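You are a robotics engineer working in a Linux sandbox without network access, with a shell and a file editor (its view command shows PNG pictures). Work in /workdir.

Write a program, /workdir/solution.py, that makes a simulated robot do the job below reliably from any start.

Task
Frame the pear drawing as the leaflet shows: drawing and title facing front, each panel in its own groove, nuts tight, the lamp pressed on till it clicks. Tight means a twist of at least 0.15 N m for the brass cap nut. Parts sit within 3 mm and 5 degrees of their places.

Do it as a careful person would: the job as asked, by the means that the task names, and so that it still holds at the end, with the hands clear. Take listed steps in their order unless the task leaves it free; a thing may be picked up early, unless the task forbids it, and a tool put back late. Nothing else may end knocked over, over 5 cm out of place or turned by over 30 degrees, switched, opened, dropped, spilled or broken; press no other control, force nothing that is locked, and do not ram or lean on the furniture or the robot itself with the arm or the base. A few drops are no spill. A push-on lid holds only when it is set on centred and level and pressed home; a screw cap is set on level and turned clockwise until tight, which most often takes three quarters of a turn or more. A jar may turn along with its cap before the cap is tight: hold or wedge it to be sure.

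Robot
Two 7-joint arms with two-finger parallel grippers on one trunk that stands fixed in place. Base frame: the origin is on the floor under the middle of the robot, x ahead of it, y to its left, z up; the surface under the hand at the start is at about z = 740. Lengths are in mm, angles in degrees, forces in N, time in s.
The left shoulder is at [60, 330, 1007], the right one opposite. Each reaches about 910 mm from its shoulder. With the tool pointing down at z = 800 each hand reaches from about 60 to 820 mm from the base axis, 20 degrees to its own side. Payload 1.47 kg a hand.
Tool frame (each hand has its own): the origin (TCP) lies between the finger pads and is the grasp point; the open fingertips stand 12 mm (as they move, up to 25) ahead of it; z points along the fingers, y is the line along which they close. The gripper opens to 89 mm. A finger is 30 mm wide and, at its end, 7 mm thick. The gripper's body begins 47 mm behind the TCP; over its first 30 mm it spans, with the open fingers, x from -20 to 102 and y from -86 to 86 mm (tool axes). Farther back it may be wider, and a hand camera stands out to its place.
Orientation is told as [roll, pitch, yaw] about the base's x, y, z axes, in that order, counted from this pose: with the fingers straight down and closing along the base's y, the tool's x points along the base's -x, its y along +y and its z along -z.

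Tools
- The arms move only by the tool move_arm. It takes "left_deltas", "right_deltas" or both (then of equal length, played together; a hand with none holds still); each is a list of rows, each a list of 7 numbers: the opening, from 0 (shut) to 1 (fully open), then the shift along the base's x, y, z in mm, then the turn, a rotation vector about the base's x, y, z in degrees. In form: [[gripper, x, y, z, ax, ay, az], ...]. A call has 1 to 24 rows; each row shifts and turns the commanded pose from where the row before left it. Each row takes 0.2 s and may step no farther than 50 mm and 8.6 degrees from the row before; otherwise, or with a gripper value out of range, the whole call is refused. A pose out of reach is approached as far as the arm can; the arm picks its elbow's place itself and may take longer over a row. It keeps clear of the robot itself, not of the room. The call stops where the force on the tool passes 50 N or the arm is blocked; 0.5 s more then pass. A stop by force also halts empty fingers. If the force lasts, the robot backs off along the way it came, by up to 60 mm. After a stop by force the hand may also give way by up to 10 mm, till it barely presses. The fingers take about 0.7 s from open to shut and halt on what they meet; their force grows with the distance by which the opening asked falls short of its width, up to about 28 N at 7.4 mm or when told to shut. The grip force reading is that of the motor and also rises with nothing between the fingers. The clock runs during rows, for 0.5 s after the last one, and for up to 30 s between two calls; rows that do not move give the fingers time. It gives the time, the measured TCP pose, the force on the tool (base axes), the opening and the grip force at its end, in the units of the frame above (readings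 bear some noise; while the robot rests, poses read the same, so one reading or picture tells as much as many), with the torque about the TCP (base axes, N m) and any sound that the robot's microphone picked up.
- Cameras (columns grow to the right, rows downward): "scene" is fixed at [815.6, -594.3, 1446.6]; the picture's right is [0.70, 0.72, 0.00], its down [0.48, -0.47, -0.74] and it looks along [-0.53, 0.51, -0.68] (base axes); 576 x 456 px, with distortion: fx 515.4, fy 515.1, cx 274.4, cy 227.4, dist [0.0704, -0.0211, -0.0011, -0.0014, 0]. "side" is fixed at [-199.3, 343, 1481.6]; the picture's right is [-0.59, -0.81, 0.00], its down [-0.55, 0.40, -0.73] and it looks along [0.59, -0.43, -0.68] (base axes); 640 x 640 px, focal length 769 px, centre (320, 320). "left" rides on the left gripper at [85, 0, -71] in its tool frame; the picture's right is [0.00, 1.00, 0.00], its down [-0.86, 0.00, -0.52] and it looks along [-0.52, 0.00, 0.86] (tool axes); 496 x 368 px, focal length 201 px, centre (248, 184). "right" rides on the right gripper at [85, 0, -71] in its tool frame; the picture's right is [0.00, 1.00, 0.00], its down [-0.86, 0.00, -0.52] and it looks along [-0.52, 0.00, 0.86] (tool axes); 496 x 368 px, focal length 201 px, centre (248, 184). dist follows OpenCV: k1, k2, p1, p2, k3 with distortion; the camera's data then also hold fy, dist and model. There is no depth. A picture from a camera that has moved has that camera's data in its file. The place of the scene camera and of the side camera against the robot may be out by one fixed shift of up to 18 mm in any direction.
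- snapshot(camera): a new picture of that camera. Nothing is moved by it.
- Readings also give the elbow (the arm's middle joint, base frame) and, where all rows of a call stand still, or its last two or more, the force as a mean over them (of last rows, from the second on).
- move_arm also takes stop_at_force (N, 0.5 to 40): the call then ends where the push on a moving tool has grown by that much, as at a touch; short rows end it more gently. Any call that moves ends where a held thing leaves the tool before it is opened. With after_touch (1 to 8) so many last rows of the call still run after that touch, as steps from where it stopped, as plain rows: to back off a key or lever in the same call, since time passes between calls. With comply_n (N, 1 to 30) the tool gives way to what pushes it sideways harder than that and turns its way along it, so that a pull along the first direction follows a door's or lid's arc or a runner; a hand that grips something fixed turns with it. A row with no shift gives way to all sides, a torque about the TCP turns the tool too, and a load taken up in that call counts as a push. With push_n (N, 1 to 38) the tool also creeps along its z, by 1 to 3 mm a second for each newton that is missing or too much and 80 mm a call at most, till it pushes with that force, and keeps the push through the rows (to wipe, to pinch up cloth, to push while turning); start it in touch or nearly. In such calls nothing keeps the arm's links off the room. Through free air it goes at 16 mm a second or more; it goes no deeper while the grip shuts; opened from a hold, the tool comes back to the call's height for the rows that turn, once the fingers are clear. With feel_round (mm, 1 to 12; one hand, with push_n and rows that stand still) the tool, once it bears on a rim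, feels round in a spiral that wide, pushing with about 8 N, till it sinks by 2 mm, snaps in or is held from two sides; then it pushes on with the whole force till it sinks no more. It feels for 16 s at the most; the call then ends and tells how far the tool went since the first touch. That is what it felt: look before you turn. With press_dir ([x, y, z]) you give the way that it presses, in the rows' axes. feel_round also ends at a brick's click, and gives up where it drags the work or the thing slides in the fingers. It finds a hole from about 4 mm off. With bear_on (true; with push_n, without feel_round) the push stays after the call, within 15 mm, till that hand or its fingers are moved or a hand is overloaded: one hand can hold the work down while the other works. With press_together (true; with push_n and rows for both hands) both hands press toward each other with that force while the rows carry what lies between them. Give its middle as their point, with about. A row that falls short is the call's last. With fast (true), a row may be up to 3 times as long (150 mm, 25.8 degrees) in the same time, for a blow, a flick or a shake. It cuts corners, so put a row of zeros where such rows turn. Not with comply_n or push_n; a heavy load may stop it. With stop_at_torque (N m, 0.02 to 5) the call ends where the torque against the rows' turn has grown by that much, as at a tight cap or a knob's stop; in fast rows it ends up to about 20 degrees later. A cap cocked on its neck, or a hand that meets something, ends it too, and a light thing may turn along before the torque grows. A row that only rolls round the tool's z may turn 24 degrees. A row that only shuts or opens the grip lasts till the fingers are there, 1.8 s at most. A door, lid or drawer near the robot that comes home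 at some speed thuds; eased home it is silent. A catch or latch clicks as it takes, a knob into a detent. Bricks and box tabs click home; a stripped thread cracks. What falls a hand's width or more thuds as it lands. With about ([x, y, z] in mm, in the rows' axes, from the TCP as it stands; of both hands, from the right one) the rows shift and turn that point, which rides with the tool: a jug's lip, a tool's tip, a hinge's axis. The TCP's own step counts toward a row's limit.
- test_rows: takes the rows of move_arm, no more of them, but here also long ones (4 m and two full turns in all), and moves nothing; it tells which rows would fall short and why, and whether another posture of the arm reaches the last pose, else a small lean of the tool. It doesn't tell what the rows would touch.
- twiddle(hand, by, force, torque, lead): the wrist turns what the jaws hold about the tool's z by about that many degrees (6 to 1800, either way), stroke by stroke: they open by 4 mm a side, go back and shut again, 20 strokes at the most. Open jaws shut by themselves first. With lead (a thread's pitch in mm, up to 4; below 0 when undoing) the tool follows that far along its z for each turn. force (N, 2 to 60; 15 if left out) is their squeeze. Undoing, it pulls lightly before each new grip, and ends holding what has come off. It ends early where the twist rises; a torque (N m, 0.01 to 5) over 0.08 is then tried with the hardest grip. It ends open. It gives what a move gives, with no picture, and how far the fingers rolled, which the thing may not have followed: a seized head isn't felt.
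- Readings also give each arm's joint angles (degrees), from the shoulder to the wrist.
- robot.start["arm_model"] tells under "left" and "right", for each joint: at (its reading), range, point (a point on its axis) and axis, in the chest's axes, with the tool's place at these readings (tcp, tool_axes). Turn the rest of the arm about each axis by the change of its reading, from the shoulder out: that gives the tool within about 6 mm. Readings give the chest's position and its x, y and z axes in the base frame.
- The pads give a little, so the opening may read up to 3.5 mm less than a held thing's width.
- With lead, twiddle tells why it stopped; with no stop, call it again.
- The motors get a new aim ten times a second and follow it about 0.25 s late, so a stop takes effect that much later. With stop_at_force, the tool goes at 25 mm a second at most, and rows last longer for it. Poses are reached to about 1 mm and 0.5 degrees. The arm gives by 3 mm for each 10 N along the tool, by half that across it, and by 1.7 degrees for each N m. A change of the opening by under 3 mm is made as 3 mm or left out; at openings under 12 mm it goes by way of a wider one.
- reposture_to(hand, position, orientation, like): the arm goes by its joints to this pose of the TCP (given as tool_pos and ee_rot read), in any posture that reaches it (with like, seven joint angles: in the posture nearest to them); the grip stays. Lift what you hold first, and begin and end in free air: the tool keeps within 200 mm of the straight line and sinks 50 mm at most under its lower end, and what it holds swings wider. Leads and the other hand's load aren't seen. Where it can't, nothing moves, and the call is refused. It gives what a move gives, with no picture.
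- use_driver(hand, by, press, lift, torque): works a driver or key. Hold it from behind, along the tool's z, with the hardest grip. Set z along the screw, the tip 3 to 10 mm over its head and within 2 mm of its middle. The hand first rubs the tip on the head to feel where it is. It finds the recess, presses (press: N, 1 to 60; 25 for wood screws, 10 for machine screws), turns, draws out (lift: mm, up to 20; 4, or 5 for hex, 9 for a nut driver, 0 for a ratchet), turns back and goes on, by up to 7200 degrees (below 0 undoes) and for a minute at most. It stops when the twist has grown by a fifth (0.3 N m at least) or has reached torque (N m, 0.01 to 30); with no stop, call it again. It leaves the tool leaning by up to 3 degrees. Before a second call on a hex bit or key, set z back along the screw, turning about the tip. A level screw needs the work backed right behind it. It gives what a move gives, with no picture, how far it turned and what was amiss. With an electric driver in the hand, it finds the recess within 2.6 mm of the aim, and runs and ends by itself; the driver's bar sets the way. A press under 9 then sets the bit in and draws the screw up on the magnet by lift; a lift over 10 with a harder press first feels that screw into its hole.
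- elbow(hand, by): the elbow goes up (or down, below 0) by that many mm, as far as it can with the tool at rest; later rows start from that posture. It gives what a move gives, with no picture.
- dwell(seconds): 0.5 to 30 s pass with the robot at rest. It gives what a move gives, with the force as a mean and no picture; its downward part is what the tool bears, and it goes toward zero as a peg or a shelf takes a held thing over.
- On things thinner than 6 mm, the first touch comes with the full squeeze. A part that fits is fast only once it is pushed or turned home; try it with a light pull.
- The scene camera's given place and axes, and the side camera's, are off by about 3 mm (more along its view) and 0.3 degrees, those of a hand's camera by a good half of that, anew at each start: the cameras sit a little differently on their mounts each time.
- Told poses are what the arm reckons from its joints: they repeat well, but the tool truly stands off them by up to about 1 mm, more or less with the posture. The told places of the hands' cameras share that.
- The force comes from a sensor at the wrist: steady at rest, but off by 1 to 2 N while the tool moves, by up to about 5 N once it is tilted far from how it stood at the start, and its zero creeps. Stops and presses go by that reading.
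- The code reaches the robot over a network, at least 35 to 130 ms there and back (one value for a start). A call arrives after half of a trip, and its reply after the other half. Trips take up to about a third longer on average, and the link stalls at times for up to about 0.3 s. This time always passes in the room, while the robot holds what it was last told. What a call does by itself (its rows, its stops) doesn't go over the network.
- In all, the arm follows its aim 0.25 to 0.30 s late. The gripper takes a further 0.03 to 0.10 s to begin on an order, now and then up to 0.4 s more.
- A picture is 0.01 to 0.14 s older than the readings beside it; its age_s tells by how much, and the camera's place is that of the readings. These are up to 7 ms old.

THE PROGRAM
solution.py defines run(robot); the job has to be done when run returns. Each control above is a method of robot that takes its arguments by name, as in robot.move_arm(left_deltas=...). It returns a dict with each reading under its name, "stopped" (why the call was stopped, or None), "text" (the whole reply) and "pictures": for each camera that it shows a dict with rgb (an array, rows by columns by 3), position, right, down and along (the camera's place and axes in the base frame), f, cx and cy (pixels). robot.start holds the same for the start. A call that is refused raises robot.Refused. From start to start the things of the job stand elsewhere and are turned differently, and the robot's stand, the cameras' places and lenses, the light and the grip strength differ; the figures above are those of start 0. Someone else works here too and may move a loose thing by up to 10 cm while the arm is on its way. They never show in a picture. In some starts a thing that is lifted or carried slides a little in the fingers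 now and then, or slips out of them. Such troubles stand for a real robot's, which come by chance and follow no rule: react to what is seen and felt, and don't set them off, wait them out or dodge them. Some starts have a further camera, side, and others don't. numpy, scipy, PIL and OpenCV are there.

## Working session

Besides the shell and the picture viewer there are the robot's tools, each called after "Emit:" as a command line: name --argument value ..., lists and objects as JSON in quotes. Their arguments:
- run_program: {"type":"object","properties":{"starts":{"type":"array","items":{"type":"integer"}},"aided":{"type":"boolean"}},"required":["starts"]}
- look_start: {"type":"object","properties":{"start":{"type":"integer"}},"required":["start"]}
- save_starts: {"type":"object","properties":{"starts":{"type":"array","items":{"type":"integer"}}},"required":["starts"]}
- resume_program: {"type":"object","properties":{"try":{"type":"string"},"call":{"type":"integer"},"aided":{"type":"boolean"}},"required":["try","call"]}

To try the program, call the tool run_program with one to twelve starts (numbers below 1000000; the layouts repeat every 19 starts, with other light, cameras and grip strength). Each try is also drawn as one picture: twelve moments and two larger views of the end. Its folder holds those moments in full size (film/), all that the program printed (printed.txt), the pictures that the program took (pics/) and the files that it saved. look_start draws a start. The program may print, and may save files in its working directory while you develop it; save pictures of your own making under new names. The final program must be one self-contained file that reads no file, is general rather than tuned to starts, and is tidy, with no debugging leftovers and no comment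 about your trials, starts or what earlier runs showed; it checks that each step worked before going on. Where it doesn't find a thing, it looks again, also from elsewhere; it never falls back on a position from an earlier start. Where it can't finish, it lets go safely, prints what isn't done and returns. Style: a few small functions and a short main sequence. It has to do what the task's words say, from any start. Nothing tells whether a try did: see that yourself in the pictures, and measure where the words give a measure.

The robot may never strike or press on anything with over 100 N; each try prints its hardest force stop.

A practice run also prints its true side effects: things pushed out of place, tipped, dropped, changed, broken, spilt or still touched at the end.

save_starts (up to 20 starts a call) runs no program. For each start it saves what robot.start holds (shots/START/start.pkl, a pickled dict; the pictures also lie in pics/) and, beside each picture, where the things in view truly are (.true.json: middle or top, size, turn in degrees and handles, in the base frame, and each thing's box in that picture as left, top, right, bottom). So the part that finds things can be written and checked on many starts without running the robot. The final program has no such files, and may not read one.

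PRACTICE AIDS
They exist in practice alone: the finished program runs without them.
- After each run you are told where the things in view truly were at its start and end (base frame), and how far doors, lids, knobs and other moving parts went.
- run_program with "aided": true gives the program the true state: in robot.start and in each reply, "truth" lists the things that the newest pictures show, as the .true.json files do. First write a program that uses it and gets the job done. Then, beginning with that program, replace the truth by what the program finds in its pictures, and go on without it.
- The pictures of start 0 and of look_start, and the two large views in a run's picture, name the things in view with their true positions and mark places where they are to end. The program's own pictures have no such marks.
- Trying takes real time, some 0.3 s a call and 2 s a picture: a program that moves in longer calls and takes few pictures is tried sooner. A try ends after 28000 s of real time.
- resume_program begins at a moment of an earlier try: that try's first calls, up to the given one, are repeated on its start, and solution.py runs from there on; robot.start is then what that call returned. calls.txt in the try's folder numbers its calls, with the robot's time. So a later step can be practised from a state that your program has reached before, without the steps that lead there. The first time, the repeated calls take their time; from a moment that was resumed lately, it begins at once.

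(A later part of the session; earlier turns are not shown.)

```bash
cd /workdir; cat src/h_work.py
```

```text
# ---------------------------------------------------------------- measuring a part at its seat

GRIP_PLAY = np.array((3, 0.7, 3, 0.1, 3, 0.1))  # how far a part may be off in the fingers (tool axes)


def foot_doubt(hand, views):
    """How unsure such pictures leave the place of the held part's foot."""
    part, stiffness = hand.load, np.diag(GRIP_PLAY ** -2)
    for view in views:
        points, _, normals = view.edges(part.shape, part.pose, hand.scene.others(part))
        rows = twist_rows(points, view.pull(points, normals), hand.pose)
        stiffness = stiffness + 30 * rows.T @ rows / (len(rows) + 20)
    foot = apply(part.pose, np.array([-Y, Y]) * part.shape.size[1] / 2)
    moves = twist_rows(foot.repeat(3, 0), np.tile(np.diag([1, 1, 0.5]), (2, 1)), hand.pose)
    return np.sqrt(np.trace(moves @ np.linalg.solve(stiffness, moves.T)) / 2)


def watch(hand, path):
    """Brings the other hand's camera to where it best sees the held part, clear of this hand's path; gives its picture."""
    own, target = hand.snap(), hand.load.pose[:3, 3] + (0.15 * hand.load.shape.size[2] - 15) * Z
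    eyes = [off_from(target, turn, up, far) for turn in range(0, 360, 20)
            for up, far in ((20, 220), (35, 200), (35, 270), (55, 230), (45, 340), (70, 290))]
    costs = []
    for eye in eyes:
        view = copy.copy(own)
        view.told, view.robot_boxes = aimed(eye, target - eye, -Z), hand.body()
        costs.append(600 * foot_doubt(hand, [own, view]))
    return look([hand.other], target, eyes, costs, hand.swept(path))


def measure(plan, views, sigma, frame, guesses):
    """Finds the part, and what it goes into, from some guesses of which the first is likeliest; gives its pose and its seat's."""
    part, shape, scene = plan.part, plan.part.shape, plan.hand.scene
    bases = [thing for thing in scene.fixed() if thing.name in ("plinth", plan.seat.on) and thing is not part]
    blockers = scene.others(part)

    def merit(T):
        moved = norm(apply(T, shape.corners) - apply(guesses[0], shape.corners)).mean()
        return support(shape, T, views, blockers) - 0.07 * ramp(moved, 1, 5) - 0.003 * moved

    fits = [fit([(shape, T, np.where(sigma > 1, sigma, 0.01), frame)], views, blockers, (5, 3, 2), 0.5)[0] for T in guesses]
    jobs = [(shape, max([guesses[0], *fits], key=merit), np.minimum(sigma, 1.5), frame)]
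    jobs += [(base.shape, base.pose, (0.4, 0.4, 0.4, 0.1, 0.1, 3 if base.shape is LAMP_ARM else 0.1), base.pose) for base in bases]
    T, *found = fit(jobs, views, scene.others(part, *bases), (3, 2, 1.5, 1.5), 0.8)
    hits = edge_hits(PLINTH, found[0], views, grown(np.vstack([scene.others(part, scene.plinth), T @ shape.boxes]), -0.3))
    if plan.seat in SEATS and len(hits) > 150 and hits.mean() < 0.2:
        raise Trouble("the plinth is no longer where it was")
    goals = [F @ inv(base.pose) @ plan.goal for F, base in zip(found, bases) if base.name == plan.seat.on] or [plan.goal]
    return T, pose(np.mean(goals, 0)[:3, 3], goals[0][:3, :3])


def measure_held(plan, cameras):
    """Finds how the part lies in the fingers now; gives the pose of its seat.

    It can only have slid along the pads, or be wedged aslant between them, which holds them apart.
    A nut or the title hardly shows between the fingers, and is taken to lie as it was felt to."""
    hand, shape, views = plan.hand, plan.part.shape, [camera.snap() for camera in cameras]
    shift, turn = gap(pose(), hand.hold @ plan.tool)
    length = plan.tool[shape.size.argmax(), :3]
    slips = [pose()] + [pose(by * way) for by in (-10, -5, 5, 10) for way in (X, Z)]
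    slips += [pose(by * length) for by in (-25, -20, -15, 15, 20, 25)]
    slips += [pose(turn=by * Y) for by in (-16, -10, -6, -3, 3, 6, 10, 16)]
    slips, sigma = [pose(shift * (X + Z), turn * Y) @ slip for slip in slips] + [pose()], GRIP_PLAY
    if shape in (NUT, TITLE):
        slips, sigma = [hand.hold @ plan.tool], GRIP_PLAY / 1000
    elif hand.width > plan.width + 0.5 and plan.width > 20:
        slips += [slips[0] @ pose(turn=by * length) for by in (-10, -5, 5, 10)]
        sigma = np.maximum(sigma, (0, 0, 0, 2, 0, 2))
    plan.part.pose, goal = measure(plan, views, sigma, hand.pose, hand.pose @ slips @ inv(plan.tool))
    hand.hold = inv(hand.pose) @ plan.part.pose
    return goal


def measure_free(plan, cameras):
    """Finds the part after the fingers have let it go; gives the pose of its seat."""
    views, guesses = [camera.snap() for camera in cameras], [raised(plan.goal, height) for height in (0, 3, 6, 10, 15, 20)]
    sigma = np.array((1, 1, 2, 1, 1, 1))
    if plan.seat is REST:
        guesses, sigma = guesses[:1], np.array((2, 2, 1e-3, 1e-3, 1e-3, 2))
    plan.part.pose, goal = measure(plan, views, sigma, pose(plan.goal[:3, 3]), guesses)
    return goal


def standing(part, goal):
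    """How high the part stands over its seat, and how far it is astray otherwise."""
    ends = part.shape.middle + np.diag(part.shape.size)[part.shape.size.argmax()] * [[-0.5], [0.5]]
    off = apply(part.pose, ends) - apply(goal, ends)
    return off[:, 2].mean(), norm(off - off[:, 2].mean() * Z).max()


# ---------------------------------------------------------------- picking, seating, pressing, tightening

def sight(hand, part, least):
    """The part's exact pose, if it still lies where it did; at least this share of its edges must show."""
    views, blockers = [hand.snap()], hand.scene.others(part)
    T = fit_one(part.shape, part.pose, [1.2, 1.2, 0.5] + [0.01 if part.shape is NUT else 0.7] * 3, views, blockers)
    if part.name not in PANELS and (support(part.shape, T, views, blockers) < least or shifted(part.shape, T, views, blockers)):
        raise Trouble(f"the {part.name} is no longer where it was")
    return part.pose if part.shape is TITLE else T  # so thin a plate is known better than one picture tells


def pick(plan):
    """Takes the part up from where it lies."""
    hand, part = plan.hand, plan.part
    if len(part.tried) > 15:
        raise Trouble(f"the {part.name} gets no nearer to its seat")
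    part.tried.append(plan)
    grasp = part.pose @ plan.tool
    hand.grip(plan.width + PLAY)
    hand.travel(grasp @ pose(-APPROACH * Z), plan.postures[0], [grasp, raised(grasp, lift_for(part))])
    part.pose = sight(hand, part, 0.45 if plan.seat.name == "nut" else 0.3)
    grasp = part.pose @ plan.tool
    hand.move([grasp @ pose(-25 * Z)], step=15)
    if hand.move([grasp], step=5, stop_at_force=8)["stopped"] and norm(gap(hand.pose, grasp)[0]) > 3:
        raise Trouble(f"the fingers met something on their way to the {part.name}")
    hand.grip(0)
    if not max(1, plan.width - 4.5) < hand.width < plan.width + 2:
        raise Trouble(f"the fingers missed the {part.name}")
    sight(hand, part, 0)
    hand.load, hand.hold, hand.span = part, inv(plan.tool), plan.width
    lifted = raised(hand.pose, lift_for(part))
    if hand.move([raised(hand.pose, 30)], step=5, stop_at_force=20)["stopped"]:
        raise Trouble(f"the {part.name} doesn't come free")
    hand.move([lifted])


def lifted_clear(part, level):
    """The part's pose, raised till none of it is below the level."""
    return raised(part.pose, max(0, level - apply(part.pose, part.shape.corners)[:, 2].min()))


def line_up(plan, cameras):
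    """Holds the part square and close over its rim, where large errors are put right higher up; gives the pose of its seat."""
    hand, part, seat = plan.hand, plan.part, plan.seat
    for _ in range(6):
        goal = measure_held(plan, cameras)
        over, high = seat.poised(goal, 6), seat.poised(goal, seat.hover - seat.lead)
        shift, turn = gap(part.pose, over)
        if norm(shift) < 3.5 and norm(turn) < 0.7:
            break
        far = norm(shift[:2]) > 3 or norm(turn) > 2
        cramped = hand.room([high, over] @ inv(hand.hold)).min() < -1
        if far and (cramped or seat in SEATS and norm(gap(pose(), hand.hold @ plan.tool)[1]) > 25):
            raise Trouble(f"the {part.name} has slid too far in the fingers")
        level = apply(high, part.shape.corners)[:, 2].min()
        hand.carry([lifted_clear(part, level), high] if far else [over], step=5, stop_at_force=8)
    return goal


def feel_foot(plan):
    """Stands the held part on the flat spot beside its seat, which tells how far it has slid down in the fingers."""
    hand, spot = plan.hand, pose(plan.hand.scene.plinth.pose[:3, :3] @ plan.seat.flat) @ plan.goal
    hand.carry([raised(spot, hand.load.pose[2, 3] - spot[2, 3]), raised(spot, 14)], step=10, stop_at_force=8)
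    if not hand.carry([raised(spot, -7)], step=1, stop_at_force=plan.seat.push)["stopped"]:
        raise Trouble(f"the {plan.part.name} meets nothing beside its seat")
    hand.hold = inv(hand.pose) @ raised(hand.load.pose, spot[2, 3] - hand.load.pose[2, 3])
    hand.move([raised(hand.pose, plan.seat.depth + 6 - plan.seat.flat[2])], step=5)
    hand.carry([plan.seat.poised(plan.goal, 6)], step=10, stop_at_force=8)


def dip(plan, aim, height):
    """Shifts the held part over the aim and lowers it slowly to that height, or till it meets something.

    A post sways round the rail's end; a tilted panel so that each corner in turn finds its groove, and is then set upright."""
    hand, seat, foot = plan.hand, plan.seat, plan.part.pose[:3, 3]
    heights = np.linspace(seat.depth + 3, height, 12) + seat.lead
    sways = np.interp(heights - seat.depth, *zip(*seat.sway))
    path = [pose(apply(aim, (0, sway, h)) - foot) @ hand.pose for sway, h in zip(sways, heights)]
    upright = [raised(aim, height) @ inv(hand.hold)] if seat.lead else []
    hand.move(path + upright, step=4, stop_at_force=seat.push)


def insert(plan, cameras):
    """Brings the held part down into its seat; where it meets a rim, it is lifted, lined up anew and tried a little aside."""
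    hand, part, seat = plan.hand, plan.part, plan.seat
    entry = max(seat.depth - 10 - seat.lead, seat.gap - 3)
    if seat.flat:
        feel_foot(plan)
    elif part.name in PANELS:
        hand.carry([seat.poised(plan.goal, seat.hover - seat.lead)], step=5, stop_at_force=8)
    for attempt in range(10):
        aside = pose(turn=137.5 * attempt * Z)[:3, 0] * 0.7 * np.sqrt(max(0, attempt - 1))
        dip(plan, pose(aside) @ line_up(plan, cameras), entry)
        goal = measure_held(plan, cameras)
        for search in ({}, {"feel_round": 4}) if seat.felt else ():
            if standing(part, goal)[0] > seat.depth / 2:
                hand.push_down(**search)
        height, astray = standing(part, goal)
        if seat.name == "rest" or height < (max(entry, seat.gap) + seat.depth) / 2 and (seat.felt or astray < 3.5):
            if entry > seat.gap - 3:
                hand.move([pose(aside / 2) @ raised(goal, seat.gap - 3) @ inv(hand.hold)], step=4, stop_at_force=8 if seat.lead else 10)
            if not seat.lead or standing(part, goal)[0] < seat.gap + 15:
                return goal
        hand.carry([lifted_clear(part, goal[2, 3] + seat.depth + 6)], step=10)
    raise Trouble(f"the {part.name} doesn't go into its seat")


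def press(hands, plan, goal, height):
    """Presses the part home from that height with shut fingertips, no harder than it needs."""
    part, top = plan.part, apply(goal, plan.seat.top)
    tools = np.array([pose(top, turn * Z) @ pose(turn=(0, 180 + lean, 0)) @ pose((15 * np.sign(lean), 0, -fingertip(0)))
                      for turn in ALL_ROUND for lean in (0, -15, 15, -30, 30, -45, 45)])
    above, options = raised(tools, height + 18), []
    for hand in hands:
        q, free = hand.postures(np.stack([above, raised(tools, 8)], 1), hand_boxes(0), hand.obstacles(part))
        cost = norm(q - hand.q) + 10 * angle(tools[:, :3, 2], -Z) + 5 * (ROOM - free)
        options += [(cost[k], hand, tools[k], above[k], q[k]) for k in np.flatnonzero(free > 5)]
    if not options:
        raise Trouble(f"no hand can press the {part.name}")
    _, hand, tool, above, q = min(options, key=lambda option: option[0])
    hand.grip(0)
    hand.travel(above, q, [tool])
    forces = (6, 14) if part.name in PANELS else (6, 14, 22, 30, 38)
    for force in forces:
        deep = raised(tool, -6 - force / 2)
        touched = hand.move([deep], step=2, stop_at_force=force)["stopped"]
        height = hand.pose[2, 3] - tool[2, 3]
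        home = hand.scene.clicked if part.shape is LAMP else touched and height < 1.5
        if not touched:
            hand.pose = deep  # the arm has given way, and rows count from where it was told to go
        hand.move([above if home or force == forces[-1] else raised(tool, max(0, height) + 8)])
        if home:
            return
    raise Trouble(f"the {part.name} doesn't go home")


def tighten(plan, goal):
    """Screws the nut in the fingers down, with the hand set true on it every few strokes; tells whether it got tight."""
    hand, rolled = plan.hand, 0
    hand.other.park()
    hand.load = None
    for _ in range(10):
        reply = hand.call("twiddle", hand=hand.side, by=450, torque=0.25, lead=1)
        rolled, hand.opening = rolled + reply["fingers rolled"], hand.width
        if reply["stopped"]:
            break
        hand.move([aimed(goal[:3, 3] + (fingertip(plan.width) + max(3, 9 - rolled / 360)) * Z, -Z, hand.pose[:3, 1])], step=4)
    return "torque" in str(reply["stopped"]) and rolled > 1400


def place(hands, plan):
    """Brings the held part to its seat or rest, lets go, and sees to it that it is home."""
    hand, part, seat = plan.hand, plan.part, plan.seat
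    over, down = [seat.over(plan.goal), raised(plan.goal, seat.gap)] @ inv(hand.hold)
    away = down @ pose(-APPROACH * Z)
    hand.travel(over, plan.postures[-1], [down, away])
    hand.other.backdrop = watch(hand, [over, (over + down) / 2, down, away])
    cameras, hand.scene.clicked = hands if hand.other.backdrop else [hand], False
    goal = insert(plan, cameras)
    height = standing(part, goal)[0]
    tight = seat.name == "nut" and tighten(plan, goal)
    hand.load = None
    hand.grip(plan.width + PLAY)
    hand.move([hand.pose @ pose(-APPROACH * Z)], step=12)
    if seat is TURN_OVER:
        part.pose = plan.goal
        return find_lie(hands, part)
    if seat not in SEATS:
        return measure_free(plan, cameras)
    if part.shape is NUT:
        if not tight:
            raise Trouble("the nut doesn't get tight")
    elif seat.felt:
        face = apply(goal, [(0, y, z) for y in range(-26, 27, 4) for z in range(11, 24, 4)])
        if all(view.sample(view.tints[..., BRASS], face).mean() < 0.6 for view in map(Hand.snap, cameras)):
            raise Trouble(f"the {part.name} isn't in its slot")
    elif seat.gap or height > 1.5 or max(standing(part, measure_free(plan, cameras))) > 1.8:
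        press(hands, plan, goal, max(height, standing(part, goal)[0]))
    part.pose, part.seat = plan.goal, seat
    if part.shape is POST:
        find_grooves(hands, part, [camera.snap() for camera in cameras])


def clear_out(hands):
    """Takes the hands out from among the things; what they hold is put down."""
    for hand in hands:
        if not hand.load and not hand.opening and hand.width > 1:
            hand.grip(hand.width + PLAY)
        if hand.scene.known:
            hand.back_off()
        if hand.load:
            plan = rest_plan(hands, hand.load, hand)
            if not plan:
                raise Trouble(f"there is no place to put the {hand.load.name} down")
            place(hands, plan)


def run(robot):
    scene = Scene()
    hands = [Hand(robot, side, scene) for side in ("left", "right")]
    hands[0].other, hands[1].other = hands[1], hands[0]
    for tries_left in range(11, -1, -1):
        try:
            clear_out(hands)
            if tries_left > 1 and scene.empty():
                survey(hands)
            while tries_left > 1 and scene.empty():
                plan = next_plan(hands, scene.empty()[0].name)
                pick(plan)
                place(hands, plan)
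            for hand in hands:
                hand.park()
            break
        except (Trouble, robot.Refused) as trouble:
            print(f"Trouble: {trouble}")
    print("Not done: " + ", ".join(seat.name for seat in scene.empty()) if scene.empty() else "The drawing is framed.")
```

```bash
cd /workdir; cat src/b_kit.py src/e_hand.py
```

```text
# ---------------------------------------------------------------- the kit's shapes

WALNUT, BRASS, PAPER, BLUE, BROWN, GREEN = range(6)

# The plinth's frame (middle of its underside, x toward the back) is the frame of the whole board.
DOWELS = [turned(5, y, [(4, 22), (4, 31)]) for y in (-60, 60)]
PLINTH = Shape([box(90, 270, (0, 22))], rim(span(5, 28), span(106, 14), 22) + rim(span(5, 28), span(-106, 14), 22)
               + rim(span(-31, 4), 61, 22), DOWELS, [WALNUT, BRASS, BRASS])
MAT = Shape([box((-185, 115), 800, (-6, 0))], spacing=6)
TABLE = box((-500, 700), 1800, (-100, -6))  # with a margin all round
TABLE_EDGE = -225
WALLS = np.array([box(3000, (-800, -685), (0, 1500)), box((585, 700), 3000, (0, 1500)), box((100, 700), (700, 1200), (0, 250))])
RACK_SLOTS = (70, 25, -20, -65)
HOLDERS = Shape([box((-76, 81), span(285, 140), (0, 30)), box(span(-140, 20), span(290, 80), (0, 12)),
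                 box(span(65, 49), span(-245, 116), (0, 19)), box(span(75, 28), span(-355, 28), (0, 30))])
LEAFLET = Shape([pose((-96, 0, 4), (0, 30, 0)) @ box((0, 2), 420, (0, 296)), box(194, 420, (0, 3))],
                colours=PAPER, spacing=8)

SHORT_RAIL = Shape([box(40, 189, (0, 16))], loop(circle(0, 60, 16, 4.3, 8)) + loop(circle(0, -60, 16, 4.3, 8)))
LONG_RAIL = Shape([box(40, 248, (0, 16)), box(18, 18, (16, 42))],
                  loop(circle(0, 106, 16, 3.2, 8)) + loop(circle(0, -106, 16, 3.2, 8)), colours=[WALNUT, BRASS])
# A post stands on its tenon, with its grooves toward +y.
GROOVES = (11.25, 3.75, -3.75, -11.25)
POST = Shape([box(40, 22, (14, 179)), box(27.4, 13.4, (0, 14))], rounds=[turned(0, 0, [(2.5, 179), (2.5, 206)])],
             colours=[WALNUT, WALNUT, BRASS])
PANEL, PANE = [Shape([box(3, 200, (0, 148))], clear=clear) for clear in (False, True)]
DOME = [(11.8, 12), (8, 17), (3, 19.8)]
NUT = Shape([], rounds=[turned(0, 0, [(7.5, 0), (11.8, 3.5)] + DOME), turned(0, 0, DOME)], colours=BRASS, spacing=1.5,
            underside=[turned(0, 0, profile) for profile in ([(11.8, 4)] + DOME, [(11.8, 4)], [(7, 0), (7, 4)], [(7, 0)], [(2.7, 0)])])
LAMP_ARM = Shape([box((-45, 6), 12, (37, 49)), box(8, 8, (0, 37)), box(span(-39, 6), 6, (49, 57))], colours=BRASS, spacing=1.5)
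LAMP = Shape([box(22, 110, (0, 16))], colours=BRASS, spacing=2)
TITLE = Shape([box(3, 60, (0, 26))], colours=BRASS, spacing=1.5)

PANELS = ("backing board", "pear drawing", "window mount", "clear pane")
PARTS = [("short rail", SHORT_RAIL), ("post", POST), ("post", POST), ("long rail", LONG_RAIL), ("nut", NUT), ("nut", NUT),
         ("lamp arm", LAMP_ARM), ("lamp", LAMP), ("title", TITLE)] + list(zip(PANELS, (PANEL, PANEL, PANEL, PANE)))
HOMES = {"lamp arm": pose((75, -355, 3)), "title": pose((-140, 290, 4))}
ALL_ROUND = range(0, 360, 30)


@dataclass(eq=False)
class Seat:
    """Where a part goes, in the plinth's frame."""
    name: str
    at: tuple
    depth: float  # how far the part goes in from where it would first meet a rim
    on: str  # what it goes into
    turns: tuple = (0,)  # the turns about z at which it fits
    gap: float = 0  # how far above the seat the fingers let go
    top: tuple = (0, 0, 0)  # where it is pressed, in its own frame
    hover: float = 25  # how far over the rim it is brought
    push: float = 10  # how hard it may meet a rim without turning in the fingers (N)
    felt: bool = False  # whether its slot is so narrow that the hand has to feel round for it
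    lead: float = 0  # a panel goes in tilted, with one corner so far ahead of its middle
    sway: tuple = ((0, 0),)  # at these heights over the rim the part is held so far aside, along its y
    flat: tuple = None  # from the seat to a flat spot, where a small part is first stood to feel how it is held

    def places(self, plinth):
        """The seat with each pose in which the part fits there."""
        return [(self, plinth @ pose(self.at, turn * Z)) for turn in self.turns]

    def over(self, goal):
        """Where the part is brought first; a panel a little off, so that the cameras see what will be behind its edges."""
        return pose(2 * self.lead * (Z - Y)) @ raised(goal, self.depth + self.hover)

    def poised(self, goal, height):
        """The part's pose for going in, with its lowest corner so high over the rim."""
        return raised(goal, self.depth + self.lead + height) @ pose(turn=-np.degrees(self.lead / 100) * X)


# In the leaflet's order.
SEATS = [Seat("short rail", (5, 0, 22), 10, "plinth", (0, 180), top=(0, 0, 16)),
         *[Seat("post", (5, y, 8), 16, "plinth", (turn,), top=(0, 0, 206), sway=((-2.5, 0), (-0.5, -2.7)))
           for y, turn in ((-106.1, 0), (106.1, 180))],
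         *[Seat(name, (5 + x, 0, 38), 149, "post", gap=41, top=(0, 0, 148), hover=36, push=5, lead=7,
                sway=((-3, 1.5), (2, -1.5))) for name, x in zip(PANELS, GROOVES)],
         Seat("long rail", (5, 0, 187), 27, "post", (0, 180), top=(0, 0, 42)),
         *[Seat("nut", (5, y, 203), 11, "post", ALL_ROUND, gap=6, push=4, flat=(0, -y / 3, 0))
           for y in (-106, 106)],
         Seat("lamp arm", (5, 0, 203), 26, "long rail", top=(0, 0, 49)),
         Seat("lamp", (-34, 0, 252), 8, "lamp arm", (0, 180), gap=5, top=(0, 0, 16)),
         Seat("title", (-31, 0, 15), 7, "plinth", push=4, felt=True, flat=(-7.5, 0, 7))]


# ---------------------------------------------------------------- the hand's shape (tool frame)

FULL_OPENING = 88.7
CAMERA = aimed((85, 0, -71), (-0.515, 0, 0.857), (-0.857, 0, -0.515))
CAMERA_BOXES = np.array([box((68, 110), 36, (-112, -62)), box((36, 72), 18, (-140, -96))])


def fingertip(width):
    """How far the fingertips stand ahead of the TCP."""
    return np.sqrt(55 ** 2 - (width / 2 - 9) ** 2) - 30


def gripper_boxes(width):
    w, tip = width / 2, fingertip(width)
    finger = [box(30, (w, w + 7), (tip - 38, tip)), box(18, (w + 7, w + 12), (tip - 38, tip - 7)),
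              box(34, (w + 2, w + 23), (tip - 54, tip - 36)), box(30, (w + 5, w + 34), (tip - 68, tip - 52)),
              box(24, (w + 10, w / 2 + 64), (-92, tip - 66))]
    body = [box(54, 104, (-90, -47)), box(76, 104, (-150, -90)), box((-58, -30), 34, (-130, -88))]
    return np.concatenate([finger, np.diag([1, -1, 1, 1]) @ finger, body])


def hand_boxes(width):
    return np.concatenate([gripper_boxes(width), CAMERA_BOXES])


# ---------------------------------------------------------------- hands

ROOM = 25  # the distance that a travelling hand likes to keep
STEADY = 0.35  # a smaller turn only adds to the error


class Hand:
    """One arm with its gripper and camera, and what it holds."""

    def __init__(self, robot, side, scene):
        self.robot, self.side, self.scene = robot, side, scene
        self.arm, self.other = Arm(robot.start, side), None
        self.mount, self.opening, self.backdrop = pose(), FULL_OPENING, None
        self.load = self.hold = self.span = None  # the thing in the fingers, its pose in the tool's frame, its width
        self.read(robot.start)

    def read(self, reply):
        self.pose, self.width = tool_pose(reply, self.side), reply[self.side + "_grip_width"]
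        self.q, self.force = np.array(reply[self.side + "_joint angles"]), np.array(reply[self.side + "_contact_force"])
        if self.load:
            self.load.pose = self.pose @ self.hold

    def call(self, control, **arguments):
        reply = getattr(self.robot, control)(**arguments)
        self.read(reply)
        self.backdrop = None
        self.scene.clicked |= "snap" in str(reply.get("heard"))
        if self.load and (self.width < 1 or "left the tool" in str(reply["stopped"])):
            name, self.load.pose, self.load = self.load.name, None, None
            raise Trouble(f"the {name} slipped out of the fingers")
        return reply

    def move(self, poses, step=30, **options):
        """Goes through the poses on straight lines; only a touch that was asked for may stop it."""
        rows = []
        for A, B in zip([self.pose] + list(poses), poses):
            shift, turn = gap(A, B)
            turn *= norm(turn) > (STEADY if len(poses) == 1 else 0.01)
            n = int(max(norm(shift) / step, norm(turn) / 8.5)) + 1
            rows += [[self.opening / FULL_OPENING] + np.r_[shift / n, turn / n].round(3).tolist()] * n
        for k in range(0, len(rows), 24):
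            reply = self.call("move_arm", **{self.side + "_deltas": rows[k:k + 24]}, **options)
            if reply["stopped"] and "row's line" in reply["stopped"]:
                break
            if reply["stopped"] or any("out of reach" in key for key in reply):
                raise Trouble(f"the {self.side} hand didn't get through: {reply['stopped'] or 'out of reach'}")
        return reply

    def carry(self, poses, **options):
        """As move, with poses of the thing in the fingers."""
        if norm(gap(self.load.pose, poses[-1])[1]) < STEADY:
            poses = [pose(T[:3, 3], self.load.pose[:3, :3]) for T in poses]
        return self.move(poses @ inv(self.hold), **options)

    def grip(self, opening):
        self.opening = float(np.clip(opening, 0, FULL_OPENING))
        self.call("move_arm", **{self.side + "_deltas": [[self.opening / FULL_OPENING] + [0] * 6]})

    def push_down(self, **options):
        """Presses straight down with a steady, light force."""
        self.call("move_arm", **{self.side + "_deltas": [[0] * 7] * 8}, push_n=8, press_dir=[0, 0, -1], **options)

    def snap(self):
        picture = self.robot.snapshot(camera=self.side)["pictures"][self.side]
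        return View(picture, self, np.vstack([grown(self.pose @ gripper_boxes(self.width), 1.5), self.other.body()]))

    def carried(self):
        """The boxes that move with the tool, in its frame."""
        return np.vstack([hand_boxes(self.width)] + ([self.hold @ self.load.shape.boxes] if self.load else []))

    def body(self):
        return np.vstack([self.pose @ hand_boxes(self.width), self.arm.boxes(self.q[None])[0], [self.arm.column]])

    def room(self, poses):
        """How free the bare hand is at each of these poses."""
        return separation(np.array(poses)[:, None] @ hand_boxes(self.width), np.vstack([self.obstacles(), self.other.body()]))

    def swept(self, path):
        """The room that hand and arm take on a path from here."""
        q = self.arm.track(np.array([path]), self.q)[0][0]
        return np.vstack([*np.array(path)[:, None] @ self.carried(), *self.arm.boxes(q)])

    def obstacles(self, *but):
        return np.vstack([self.scene.boxes(self.load, *but), [self.arm.column, self.other.arm.keep_out, MAST]])

    def clearance(self, q, carried, obstacles, limits=True):
        """For each posture, how free it is of the obstacles (mm) and of its limits: the joints' ends and, with a load, the table's edge."""
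        flat = q.reshape(-1, 7)
        tools = self.arm.tools(flat)
        free = [separation(np.concatenate([tools[:, None] @ carried, self.arm.boxes(flat)[:, 1:]], 1), obstacles, ROOM)]
        if limits:
            free.append(4 * self.arm.slack(flat))
        if limits and self.load:
            free.append(6 + (apply(inv(self.scene.board) @ tools @ self.hold, [self.load.shape.middle])[:, 0, 0] - TABLE_EDGE) / 4)
        return np.min(free, 0).reshape(q.shape[:-1])

    def postures(self, paths, carried, obstacles):
        """For each path (n x m poses): the best posture to begin it in, and the least clearance on the way."""
        best, starts = np.full(len(paths), -99.0), np.zeros((len(paths), 7))
        for swing in (0, 40, -40):
            k = np.flatnonzero(best < 3)
            if len(k):
                q, miss = self.arm.track(paths[k], self.arm.postures(paths[k, 0], swing)[0])
                free = np.where(miss < 1, self.clearance(q, carried, obstacles).min(1), -99)
                better = free > best[k]
                best[k[better]], starts[k[better]] = free[better], q[better, 0]
        return starts, best

    def route(self, goal, q_goal, obstacles):
        """Postures to pass on straight joint lines to the goal, or None."""
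        ends, carried = np.array([self.pose, goal]), self.carried()
        q_ends = np.array([self.arm.solve(ends[:1], self.q)[0][0], q_goal])
        free_ends = self.clearance(q_ends, carried, obstacles)
        inward = unit((self.arm.shoulder - ends[:, :3, 3]) * (1, 1, 0))
        top = ends[:, 2, 3].max()
        lifts = [(0, 0), (50, 50)] + [top + up - ends[:, 2, 3] for up in (0, 50, 100, 160, 230, 300)]
        vias = [pose(lift[k] * Z + back * inward[k]) @ ends[k] for lift in lifts for back in (0, 110) for k in (0, 1)]
        vias = self.arm.solve(np.array(vias), np.tile(q_ends, (len(vias) // 2, 1)), 8)[0].reshape(-1, 2, 7)
        at = np.r_[np.linspace(0, 1, 10), np.linspace(1, 2, 24), np.linspace(2, 3, 10)]
        blend, random = np.maximum(0, 1 - np.abs(at[:, None] - range(4))), np.random.default_rng(0)
        for tries_left in range(14, -1, -1):
            routes = np.array([[q_ends[0], *pair, q_ends[1]] for pair in vias])
            q = blend @ routes
            free, tips = self.clearance(q, carried, obstacles), self.arm.tools(q.reshape(-1, 7))[:, :3, 3]
            ramp = (free_ends + 0.25 * norm(tips[:, None] - ends[:, :3, 3])).min(1).reshape(free.shape)
            lack = np.maximum(0, np.minimum(ROOM, ramp) - free)
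            k = np.argmin(norm(np.diff(routes, axis=1)).sum(1) + 10 * lack.max(1) + lack.sum(1))
            if lack[k].max() < 6 or not tries_left and free[k].min() > min(6, *free_ends) - 2:
                return routes[k]
            vias = vias[k] + random.normal(size=(24, 2, 7)) * np.linspace(0, 16, 24)[:, None, None]
        return None

    def travel(self, goal, q_goal, then=()):
        """Goes to the goal clear of everything, in a posture like q_goal, from which it can go on through then."""
        onward = self.arm.track(np.array([[goal, *then]]), q_goal)[0][0]
        if not self.other.load and self.clearance(onward, self.carried(), self.other.body(), False).min() < ROOM:
            self.other.park()
        if not self.go(goal, onward, then) and (self.other.load or not self.other.park() or not self.go(goal, onward, then)):
            raise NoWay(f"the {self.side} hand finds no way")

    def go(self, goal, onward, then=()):
        """Follows a route to the goal, if there is one: by rows where they keep the arm clear, else by its joints."""
        obstacles = np.vstack([self.obstacles(), grown(self.other.body(), 10)])
        route = self.route(goal, onward[0], obstacles)
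        if route is None:
            return False
        path = self.rows(route)
        q, miss = self.arm.track(np.array([[*path, *then]]), route[0])
        wanted = min(15, self.clearance(np.r_[route, onward], NO_BOXES, obstacles).min()) - 3
        if miss[0] > 2 or self.clearance(q[0], NO_BOXES, obstacles).min() < wanted:
            if not all(np.abs(q - self.q).max() < 3 or self.reposture(q) for q in route[1:]):
                return False
            path = [goal]
        self.move(path)
        return True

    def reposture(self, q, halvings=3):
        """Goes to a posture by the joints, half the way first where the robot won't go at once; tells whether it got there."""
        T = self.arm.tools(q[None])[0]
        turn = Rotation.from_matrix(T[:3, :3] @ np.diag([-1.0, 1, -1])).as_euler("xyz", degrees=True)
        try:
            self.call("reposture_to", hand=self.side, position=T[:3, 3].tolist(), orientation=turn.tolist(), like=q.tolist())
            return True
        except self.robot.Refused:
            return halvings > 0 and all(self.reposture(via, halvings - 1) for via in ((self.q + q) / 2, q))

    def rows(self, route):
        """The tool's poses along a route, a row apart."""
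        fine = np.vstack([np.linspace(a, b, 60) for a, b in zip(route, route[1:])])
        tools = self.arm.tools(fine)
        shift, turn = gap(tools[:-1], tools[1:])
        clock = np.r_[0, np.cumsum(np.max([norm(shift) / 28, norm(turn) / 8, np.abs(np.diff(fine, axis=0)).max(1) / 9], 0))]
        ticks = np.linspace(0, clock[-1], int(clock[-1]) + 2)[1:]
        return self.arm.tools(np.transpose([np.interp(ticks, clock, joint) for joint in fine.T]))

    def back_off(self):
        """Takes the hand, and what it holds, out from among the things, by the first way that is free for it."""
        for _ in range(7):
            back = -self.pose[:3, 2]
            ways = [Z, back, unit(back * (1, 1, 0))] if self.load else [back, Z, unit(back * (1, 1, 0))]
            ways.append(unit((self.arm.shoulder - self.pose[:3, 3]) * (1, 1, 0)))
            paths = np.array([[pose(by * way) @ self.pose for by in range(0, 31, 5)] for way in ways])
            q, miss = self.arm.track(paths, self.q)
            paths = paths[(miss < 1) & (self.arm.slack(q[:, -1]) > 0)]
            free = [path for path in paths if self.room(path).min() > min(3, *self.room(path[:1])) - 1]
            clear = separation(self.pose @ self.carried()[None], self.obstacles())[0] > 12
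            if clear or not free or self.move(free[0][-1:], step=5, stop_at_force=15)["stopped"]:
                return

    def park(self):
        """Goes out of the other hand's way; tells whether it moved."""
        outward = self.arm.outward
        rests = np.array([aimed(self.arm.shoulder + (x, y * outward, 150), -Z, -outward * X) for x, y in ((250, 110), (130, 220))])
        q, free = self.postures(rests[:, None], self.carried(), np.vstack([self.obstacles(), self.other.body()]))
        k = free.argmax()
        return norm(gap(self.pose, rests[k])[0]) > 20 and self.go(rests[k], q[k:k + 1])


def look(hands, target, eyes, costs, avoid=NO_BOXES):
    """A picture of the target from one of the eyes, each of which has its cost; None where no hand gets there."""
    cameras = [aimed(eye, target - eye, (np.cos(a), np.sin(a), 0.01)) @ pose(turn=(-8, 0, 0))
               for eye in eyes for a in np.radians(ALL_ROUND)]
    tools, costs = cameras @ inv(CAMERA), np.repeat(costs, 12)
    tools, costs = tools[tools[:, 2, 2] < 0.1], costs[tools[:, 2, 2] < 0.1]
    options = []
    for hand in hands:
        q, free = hand.postures(tools[:, None], hand.carried(), np.vstack([hand.obstacles(), grown(avoid, 15)]))
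        cost = costs + norm(q - hand.q) + 2 * np.abs(q[:, 2]) + 8 * (ROOM - free)
        options += [(cost[k], hand, tools[k], q[k]) for k in np.flatnonzero(free > 12)]
    for _, hand, goal, q in sorted(options, key=lambda option: option[0])[:3]:
        try:
            hand.travel(goal, q)
            return hand.snap()
        except NoWay:
            continue
    return None
```

```bash
cd /workdir; cat src/f_scene.py; ls -la runs/041_start73 runs/041_start72 | head -60; tail -8 runs/041_start73/calls.txt | cut -c1-300; cat runs/041_start73/printed.txt | tail
```

```text
# ---------------------------------------------------------------- finding things

def find_board(views):
    """The board's rough pose: where a rectangle of the mat's size is greenest."""
    best = (0.35, None)
    grid = np.moveaxis(np.mgrid[-450:451:5, -700:701:5, 0:1], 0, -1)[:, :, 0]
    for yaw in range(-20, 21, 2):
        centre = pose((500, 0, 746), yaw * Z)
        points = apply(centre, grid)
        green = np.max([view.inside(view.project(points)) * view.sample(view.tints[..., GREEN], points) for view in views], 0)
        score = cv2.blur(green, (161, 61))
        k = np.unravel_index(score.argmax(), score.shape)
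        if score[k] > best[0]:
            best = score[k], centre @ pose(grid[k] - MAT.middle * (1, 1, 0))
    return best[1]


def calibrate(board, views):
    """The board's exact pose; how the cameras sit on the hands is found along with it."""
    whole = Shape([*PLINTH.blocks, *MAT.blocks, *HOLDERS.blocks[1:]], spacing=4)
    return fit([(whole, board, (10, 10, 0.05, 0.01, 0.01, 2), board)], views, NO_BOXES, (6, 4, 3, 2, 1.5), mounts=True)[0]


def find_leaflet(board, evidence):
    """The leaflet's pose on the table."""
    sheet = apply(LEAFLET.blocks[0], np.mgrid[0:1, -0.95:1:0.19, -0.95:1:0.19].reshape(3, -1).T)
    beside = apply(LEAFLET.blocks[0], [(0, y, z) for y in (-1.08, 1.08) for z in np.arange(-0.9, 0.3, 0.1)]
                   + [(0, y, -1.1) for y in np.arange(-0.9, 1, 0.1)])
    best, middle = None, board @ pose((280, 0, -6))
    for step in (40, 13, 4):
        poses = np.array([middle @ pose((step * x, step * y, 0), step / 4 * yaw * Z)
                          for x in range(-3, 4) for y in range(-7, 8) for yaw in range(-3, 4)])
        votes = [evidence(apply(poses, points), PAPER).mean(1) for points in (sheet, beside)]
        middle = poses[np.argmax(votes[0] - 0.5 * votes[1])]
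    return fit_one(LEAFLET, middle, (5, 5, 0.1, 0.01, 0.01, 2), evidence.views)


def rack_order(views, slots, names):
    """Which of the named panels stands in which slot: each but the pane has a colour of its own."""
    looks = []
    for k, T in enumerate(slots):
        border = apply(T, [(0, y, 139) for y in range(-90, 91, 10)])
        others = np.vstack([NO_BOXES] + [S @ PANEL.boxes for S in slots[:k] + slots[k + 1:]])
        facing = [view for view in views if abs(unit(view.eye - border[9]) @ T[:3, 0]) > 0.2]
        seen = np.vstack([np.zeros(6)] + [view.sample(view.tints, border[view.shows(border, others)]) for view in facing]).mean(0)
        looks.append(dict(zip(PANELS, (seen[BROWN], seen[PAPER], seen[BLUE], 0))))
    return max(itertools.permutations(names), key=lambda order: sum(look[name] for look, name in zip(looks, order)))


class Scene:
    """What is known of the things on the table."""

    def __init__(self):
        self.board, self.rack, self.known, self.clicked = None, {}, False, False
        self.plinth, self.holders = Thing("plinth", PLINTH), Thing("holders", HOLDERS)
        self.leaflet = Thing("leaflet", LEAFLET)
        self.parts = [Thing(name, shape) for name, shape in PARTS]

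    def loose(self):
        return [part for part in self.parts if not part.seat and part.pose is not None]

    def fixed(self):
        return [self.plinth, self.holders] + [part for part in self.parts if part.seat]

    def empty(self):
        """The seats that are still to be filled, in the leaflet's order."""
        return [seat for seat in SEATS if all(part.seat is not seat for part in self.parts)]

    def others(self, *but):
        """The boxes of all things but these."""
        return boxes_of(thing for thing in self.fixed() + self.loose() + [self.leaflet] if thing not in but)

    def boxes(self, *but):
        """All that an arm has to keep clear of; before a survey that is all the space low over the table."""
        unknown = NO_BOXES if self.known else [box((170, 1200), 2000, (700, 1020))]
        if self.board is None:
            return np.array(unknown)
        return np.vstack([unknown, self.board @ np.vstack([[TABLE], MAT.boxes, WALLS]), self.others(*but)])

    def floor(self, points):
        """The height of the table, the mat or a holder's bottom under each point."""
        level = apply(inv(self.board), points) * (1, 1, 0)
        return self.board[2, 3] - 6 * ~within(level - Z, MAT.boxes) + 4 * within(level + Z, HOLDERS.boxes)

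    def find(self, views):
        """Finds the plinth, the leaflet and the loose parts, first where they last were; those that don't show get no pose."""
        if not self.known:
            self.plinth.pose = self.holders.pose = self.board = calibrate(self.board, views)
        hints = {part: self.board @ HOMES[part.name] for part in self.parts if part.name in HOMES and not self.known}
        hints |= {part: part.pose for part in self.loose() if part.name not in PANELS}
        for thing in self.loose() + [self.leaflet]:
            thing.pose = None
        self.find_panels(views)
        self.find_plinth(views)
        self.leaflet.pose = find_leaflet(self.board, Evidence(views, self.fixed() + self.loose()))
        evidence, floor = Evidence(views, self.fixed() + self.loose() + [self.leaflet]), self.board[2, 3] - 6
        for part, T in hints.items():
            merit, F = best_fit(part.shape, rolled(part.shape, T), evidence, floor, self.others(self.holders), (4, 2, 1.5))
            if merit > 0.3 if part.name in HOMES else merit > 0.9 and not shifted(part.shape, F, views, self.others()):
                part.pose = T if part.name in HOMES else self.settled(part.shape, F, views, self.others())
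                evidence.explain(part)
        wanted = [part for part in self.parts if part.pose is None and part.name not in PANELS]
        rooms = np.mgrid[-230:330:6, -560:560:6, 0:130:6], np.mgrid[-50:30:6, -130:130:6, 132:280:6]
        grid = apply(self.board, np.hstack([room.reshape(3, -1) for room in rooms]).T)
        for colour in (WALNUT, BRASS):
            points = grid[evidence(grid, colour) > 0.3]
            while shapes := {part.shape: part for part in wanted if part.pose is None and part.shape.colours[0] == colour}:
                options = [(*hunt(shape, evidence, points, floor, self.others()), part) for shape, part in shapes.items()]
                merit, T, part = max(options, key=lambda option: option[0] + option[2].shape.size.max() / 600)
                if merit < 0.75:
                    break
                part.pose = self.settled(part.shape, T, views, self.others())
                evidence.explain(part)
        self.known = True

    def find_plinth(self, views):
        """Finds the plinth anew, in case it was pushed; what is seated on it goes along."""
        before = self.plinth.pose
        around = np.array([before @ pose((x, y, 0), yaw * Z) for x in range(-100, 101, 5) for y in range(-100, 101, 5)
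                           for yaw in range(-20, 21, 5)])
        rough = around[Evidence(views, [self.holders] + self.loose()).score(PLINTH, around).argmax()]
        options = []
        for T, liking in ((before, 0.1), (rough, 0)):
            blockers = np.vstack([boxes_of(self.loose()), T @ inv(before) @ boxes_of(self.fixed()[2:])])
            T = fit_one(PLINTH, T, (4, 4, 1e-3, 1e-3, 1e-3, 2), views, blockers, (6, 4, 3, 2, 1.5))
            options.append((support(PLINTH, T, views, blockers) + liking, T))
        move = max(options, key=lambda option: option[0])[1] @ inv(before)
        if norm(apply(move @ before, PLINTH.corners) - apply(before, PLINTH.corners)).max() > 2.5:
            for thing in [self.plinth] + self.fixed()[2:]:
                thing.pose = move @ thing.pose

    def find_panels(self, views):
        """Finds the panels in the rack."""
        wanted = {part.name: part for part in self.parts if part.name in PANELS and not part.seat}
        slots = [self.board @ pose((x, 285, 4)) for x in RACK_SLOTS]
        if len(wanted) == len(slots):
            self.rack = dict(zip(rack_order(views, slots, PANELS), slots))
        jobs = [(part.shape, self.rack[name], (1, 2, 0.3, 0.1, 2, 0.5), self.rack[name]) for name, part in wanted.items()]
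        for part, T in zip(wanted.values(), fit(jobs, views, self.others(), (4, 3, 2, 1.5)) if jobs else ()):
            part.pose = T

    def settled(self, shape, T, views, blockers):
        """The pose put right, where the thing lies flat on the mat or the table."""
        side = CUBE_TURNS[(T @ CUBE_TURNS)[:, 2, 2].argmax()]
        flat = aimed(apply(T, shape.middle), Z, (T @ side)[:3, 1]) @ inv(side) @ pose(-shape.middle)
        corners = apply(flat, shape.corners)
        drops = corners[:, 2].min() - self.floor(corners)
        flat = fit_one(shape, raised(flat, -drops.min()), (3, 3, 1e-3, 1e-3, 1e-3, 3), views, blockers, (3, 2, 1.5))
        needed = (0.92 if np.ptp(drops) else 0.75) * support(shape, T, views, blockers)
        return flat if abs(drops.min()) < 8 and support(shape, flat, views, blockers) > needed else T


def find_grooves(hands, post, views):
    """Turns the post's pose so that its grooves are where the pictures show them; looks closer where they don't tell.

    A post that is seated the wrong way round counts as loose again."""
    turns, blockers = [post.pose, post.pose @ pose(turn=180 * Z)], hands[0].scene.others(post)
    for tries_left in (2, 1, 0):
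        votes = [grooviness(T, views, blockers) for T in turns]
        if np.ptp(votes) > 0.4 or not tries_left:
            break
        ways = unit(RANDOM.normal(size=(400, 3)))
        squareness = np.abs(ways @ post.pose[:3, 1])
        ok = (squareness > 0.55) & (ways[:, 2] > 0.3) & ~hidden(post.middle + 200 * ways, post.middle, blockers)
        eyes, costs = post.middle + 200 * ways[ok][:40], -400 * squareness[ok][:40]
        views = list(filter(None, views + [look(hands, post.middle, eyes, costs)]))
    if votes[1] > votes[0] + 0.4 * bool(post.seat):
        post.pose, post.seat = turns[1], None


def find_lie(hands, nut):
    """Finds from close by whether a nut stands, lies on its side or is upside down; if it doesn't show, it gets no pose."""
    scene, middle, views = hands[0].scene, nut.middle, []
    blockers = scene.others(nut)
    for turn in (45, -45, -135, 135):
        eyes = np.array([off_from(middle, turn + by, up, far) for far in (165, 220) for up in (45, 70) for by in (0, -25, 25)])
        views.append(look(hands, middle, eyes, 40 * np.arange(len(eyes)) + 1000 * hidden(eyes, middle, blockers)))
    views, nut.pose, best = list(filter(None, views)), None, 0
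    around = middle + np.mgrid[-60:61:4, -60:61:4, -8:9:4].reshape(3, -1).T
    lie = hunt(NUT, Evidence(views, scene.fixed() + scene.loose()), around, scene.floor([middle])[0], blockers)[1]
    for spread, turn, tilt in itertools.product((4, 2.5, 1), range(0, 360, 10), () if lie is None else (0, 90, 180)):
        T = pose(RANDOM.normal(apply(lie, NUT.middle), spread), scene.board[:3, :3])
        T = T @ pose(turn=turn * Z * (tilt == 90)) @ pose(turn=tilt * X) @ pose(-NUT.middle)
        T = fit_one(NUT, T, [4] * 3 + [0.01 + 3 * (tilt > 0)] * 3, views, blockers, (5, 3, 1.5))
        merit = support(NUT, T, views, blockers) + 0.15 * hollowness(T, views, blockers) - within(apply(T, [NUT.middle]), blockers)[0]
        if merit > best:
            best, lie = merit, T
    if best > 0.42:
        nut.pose = scene.settled(NUT, lie, views, blockers)


def survey(hands):
    """Looks at the whole board from all round and finds what lies there."""
    scene, views = hands[0].scene, []
    if scene.board is None:
        for hand in hands:
            hand.move([raised(hand.pose, max(0, 1080 - hand.pose[2, 3]))])
        for ahead, hand in itertools.product((500, 650), hands):
            if scene.board is None:
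                side = hand.arm.outward * Y
                views.append(look([hand], (ahead, 0, 746) + 130 * side, [(420, 0, 1270) + 260 * side], [0]))
                scene.board = find_board(list(filter(None, views))) if len(views) > 1 else None
        if scene.board is None:
            raise Trouble("the parts board is not in sight")
    for x, y in ((-200, 330), (-200, -30), (-200, -470), (-30, -250), (130, -470), (130, -130), (130, 130), (0, 420)):
        x, y = (x, y) + scene.known * RANDOM.uniform(-50, 50, 2)
        eyes = apply(scene.board, [(x - back, y, 410 + up) for back in (0, 50, 100, 150) for up in (0, 40)])
        views.append(look(hands, apply(scene.board, (0.4 * x, 0.75 * y - 10, 0)), eyes, 40 * np.arange(len(eyes))))
    views = list(filter(None, views))
    scene.find(views)
    for part in scene.loose():
        if part.shape is POST:
            find_grooves(hands, part, views)
        elif part.name == scene.empty()[0].name == "nut":
            find_lie(hands, part)
runs/041_start72:
total 149896
drwxr-xr-x   4 agent agent    4096 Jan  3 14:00 .
drwxr-xr-x 118 agent agent    4096 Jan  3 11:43 ..
-rw-r--r--   1 agent agent   68273 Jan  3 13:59 calls.log
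-rw-r--r--   1 agent agent   13718 Jan  1  1970 calls.txt
drwxr-xr-x   2 agent agent    4096 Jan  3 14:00 film
-rw-r--r--   1 agent agent 1187763 Jan  1  1970 film.png
-rw-r--r--   1 agent agent   16352 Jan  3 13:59 log.txt
-rw-r--r--   1 agent agent 1664759 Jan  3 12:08 m102.pk
-rw-r--r--   1 agent agent 1664759 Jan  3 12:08 m105.pk
-rw-r--r--   1 agent agent 1661813 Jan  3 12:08 m109.pk
-rw-r--r--   1 agent agent  556342 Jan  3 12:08 m114.pk
-rw-r--r--   1 agent agent  556342 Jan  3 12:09 m118.pk
-rw-r--r--   1 agent agent 1664760 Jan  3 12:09 m127.pk
-rw-r--r--   1 agent agent 1664760 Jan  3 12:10 m130.pk
-rw-r--r--   1 agent agent 1664760 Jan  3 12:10 m133.pk
-rw-r--r--   1 agent agent 1662649 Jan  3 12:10 m138.pk
-rw-r--r--   1 agent agent  556343 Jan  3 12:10 m145.pk
-rw-r--r--   1 agent agent  556343 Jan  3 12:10 m149.pk
-rw-r--r--   1 agent agent 1664761 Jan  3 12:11 m160.pk
-rw-r--r--   1 agent agent 1664761 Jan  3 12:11 m163.pk
-rw-r--r--   1 agent agent 1664761 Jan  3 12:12 m166.pk
-rw-r--r--   1 agent agent  556344 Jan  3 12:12 m177.pk
-rw-r--r--   1 agent agent  556344 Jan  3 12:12 m181.pk
-rw-r--r--   1 agent agent 1664762 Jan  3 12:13 m190.pk
-rw-r--r--   1 agent agent 1664762 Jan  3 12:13 m193.pk
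-rw-r--r--   1 agent agent 1664762 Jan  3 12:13 m196.pk
-rw-r--r--   1 agent agent  556345 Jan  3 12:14 m208.pk
-rw-r--r--   1 agent agent  556345 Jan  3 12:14 m212.pk
-rw-r--r--   1 agent agent 1664763 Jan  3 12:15 m221.pk
-rw-r--r--   1 agent agent 1664763 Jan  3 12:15 m224.pk
-rw-r--r--   1 agent agent 1664763 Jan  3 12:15 m227.pk
-rw-r--r--   1 agent agent  556346 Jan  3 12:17 m238.pk
-rw-r--r--   1 agent agent  556346 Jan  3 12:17 m242.pk
-rw-r--r--   1 agent agent  556340 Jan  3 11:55 m25.pk
-rw-r--r--   1 agent agent 1664764 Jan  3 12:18 m253.pk
-rw-r--r--   1 agent agent 1664764 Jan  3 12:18 m256.pk
-rw-r--r--   1 agent agent 1664764 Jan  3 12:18 m259.pk
-rw-r--r--   1 agent agent  556347 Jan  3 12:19 m273.pk
-rw-r--r--   1 agent agent  556347 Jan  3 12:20 m277.pk
-rw-r--r--   1 agent agent 1664765 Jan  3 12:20 m286.pk
-rw-r--r--   1 agent agent 1664765 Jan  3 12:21 m289.pk
-rw-r--r--   1 agent agent  556340 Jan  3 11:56 m29.pk
-rw-r--r--   1 agent agent 1664765 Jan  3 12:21 m292.pk
-rw-r--r--   1 agent agent 1662654 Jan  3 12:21 m297.pk
-rw-r--r--   1 agent agent  556348 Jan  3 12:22 m301.pk
-rw-r--r--   1 agent agent  556348 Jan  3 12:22 m305.pk
-rw-r--r--   1 agent agent 1661819 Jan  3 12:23 m318.pk
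-rw-r--r--   1 agent agent 1661819 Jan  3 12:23 m321.pk
-rw-r--r--   1 agent agent 1661819 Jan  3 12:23 m324.pk
-rw-r--r--   1 agent agent 1661819 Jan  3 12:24 m327.pk
-rw-r--r--   1 agent agent  556349 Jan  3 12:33 m342.pk
-rw-r--r--   1 agent agent  556349 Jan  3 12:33 m346.pk
-rw-r--r--   1 agent agent 1661820 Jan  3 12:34 m360.pk
-rw-r--r--   1 agent agent 1661820 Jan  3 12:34 m363.pk
-rw-r--r--   1 agent agent 1661820 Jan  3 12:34 m366.pk
-rw-r--r--   1 agent agent 1661820 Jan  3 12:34 m369.pk
-rw-r--r--   1 agent agent 1664758 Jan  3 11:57 m37.pk
-rw-r--r--   1 agent agent  556350 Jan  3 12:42 m384.pk
90 219.3 s move_arm
91 220.3 s move_arm
92 220.4 s snapshot
93 223.0 s move_arm
94 223.9 s move_arm
95 229.6 s move_arm
96 233.2 s move_arm
97 233.2 s snapshot
```

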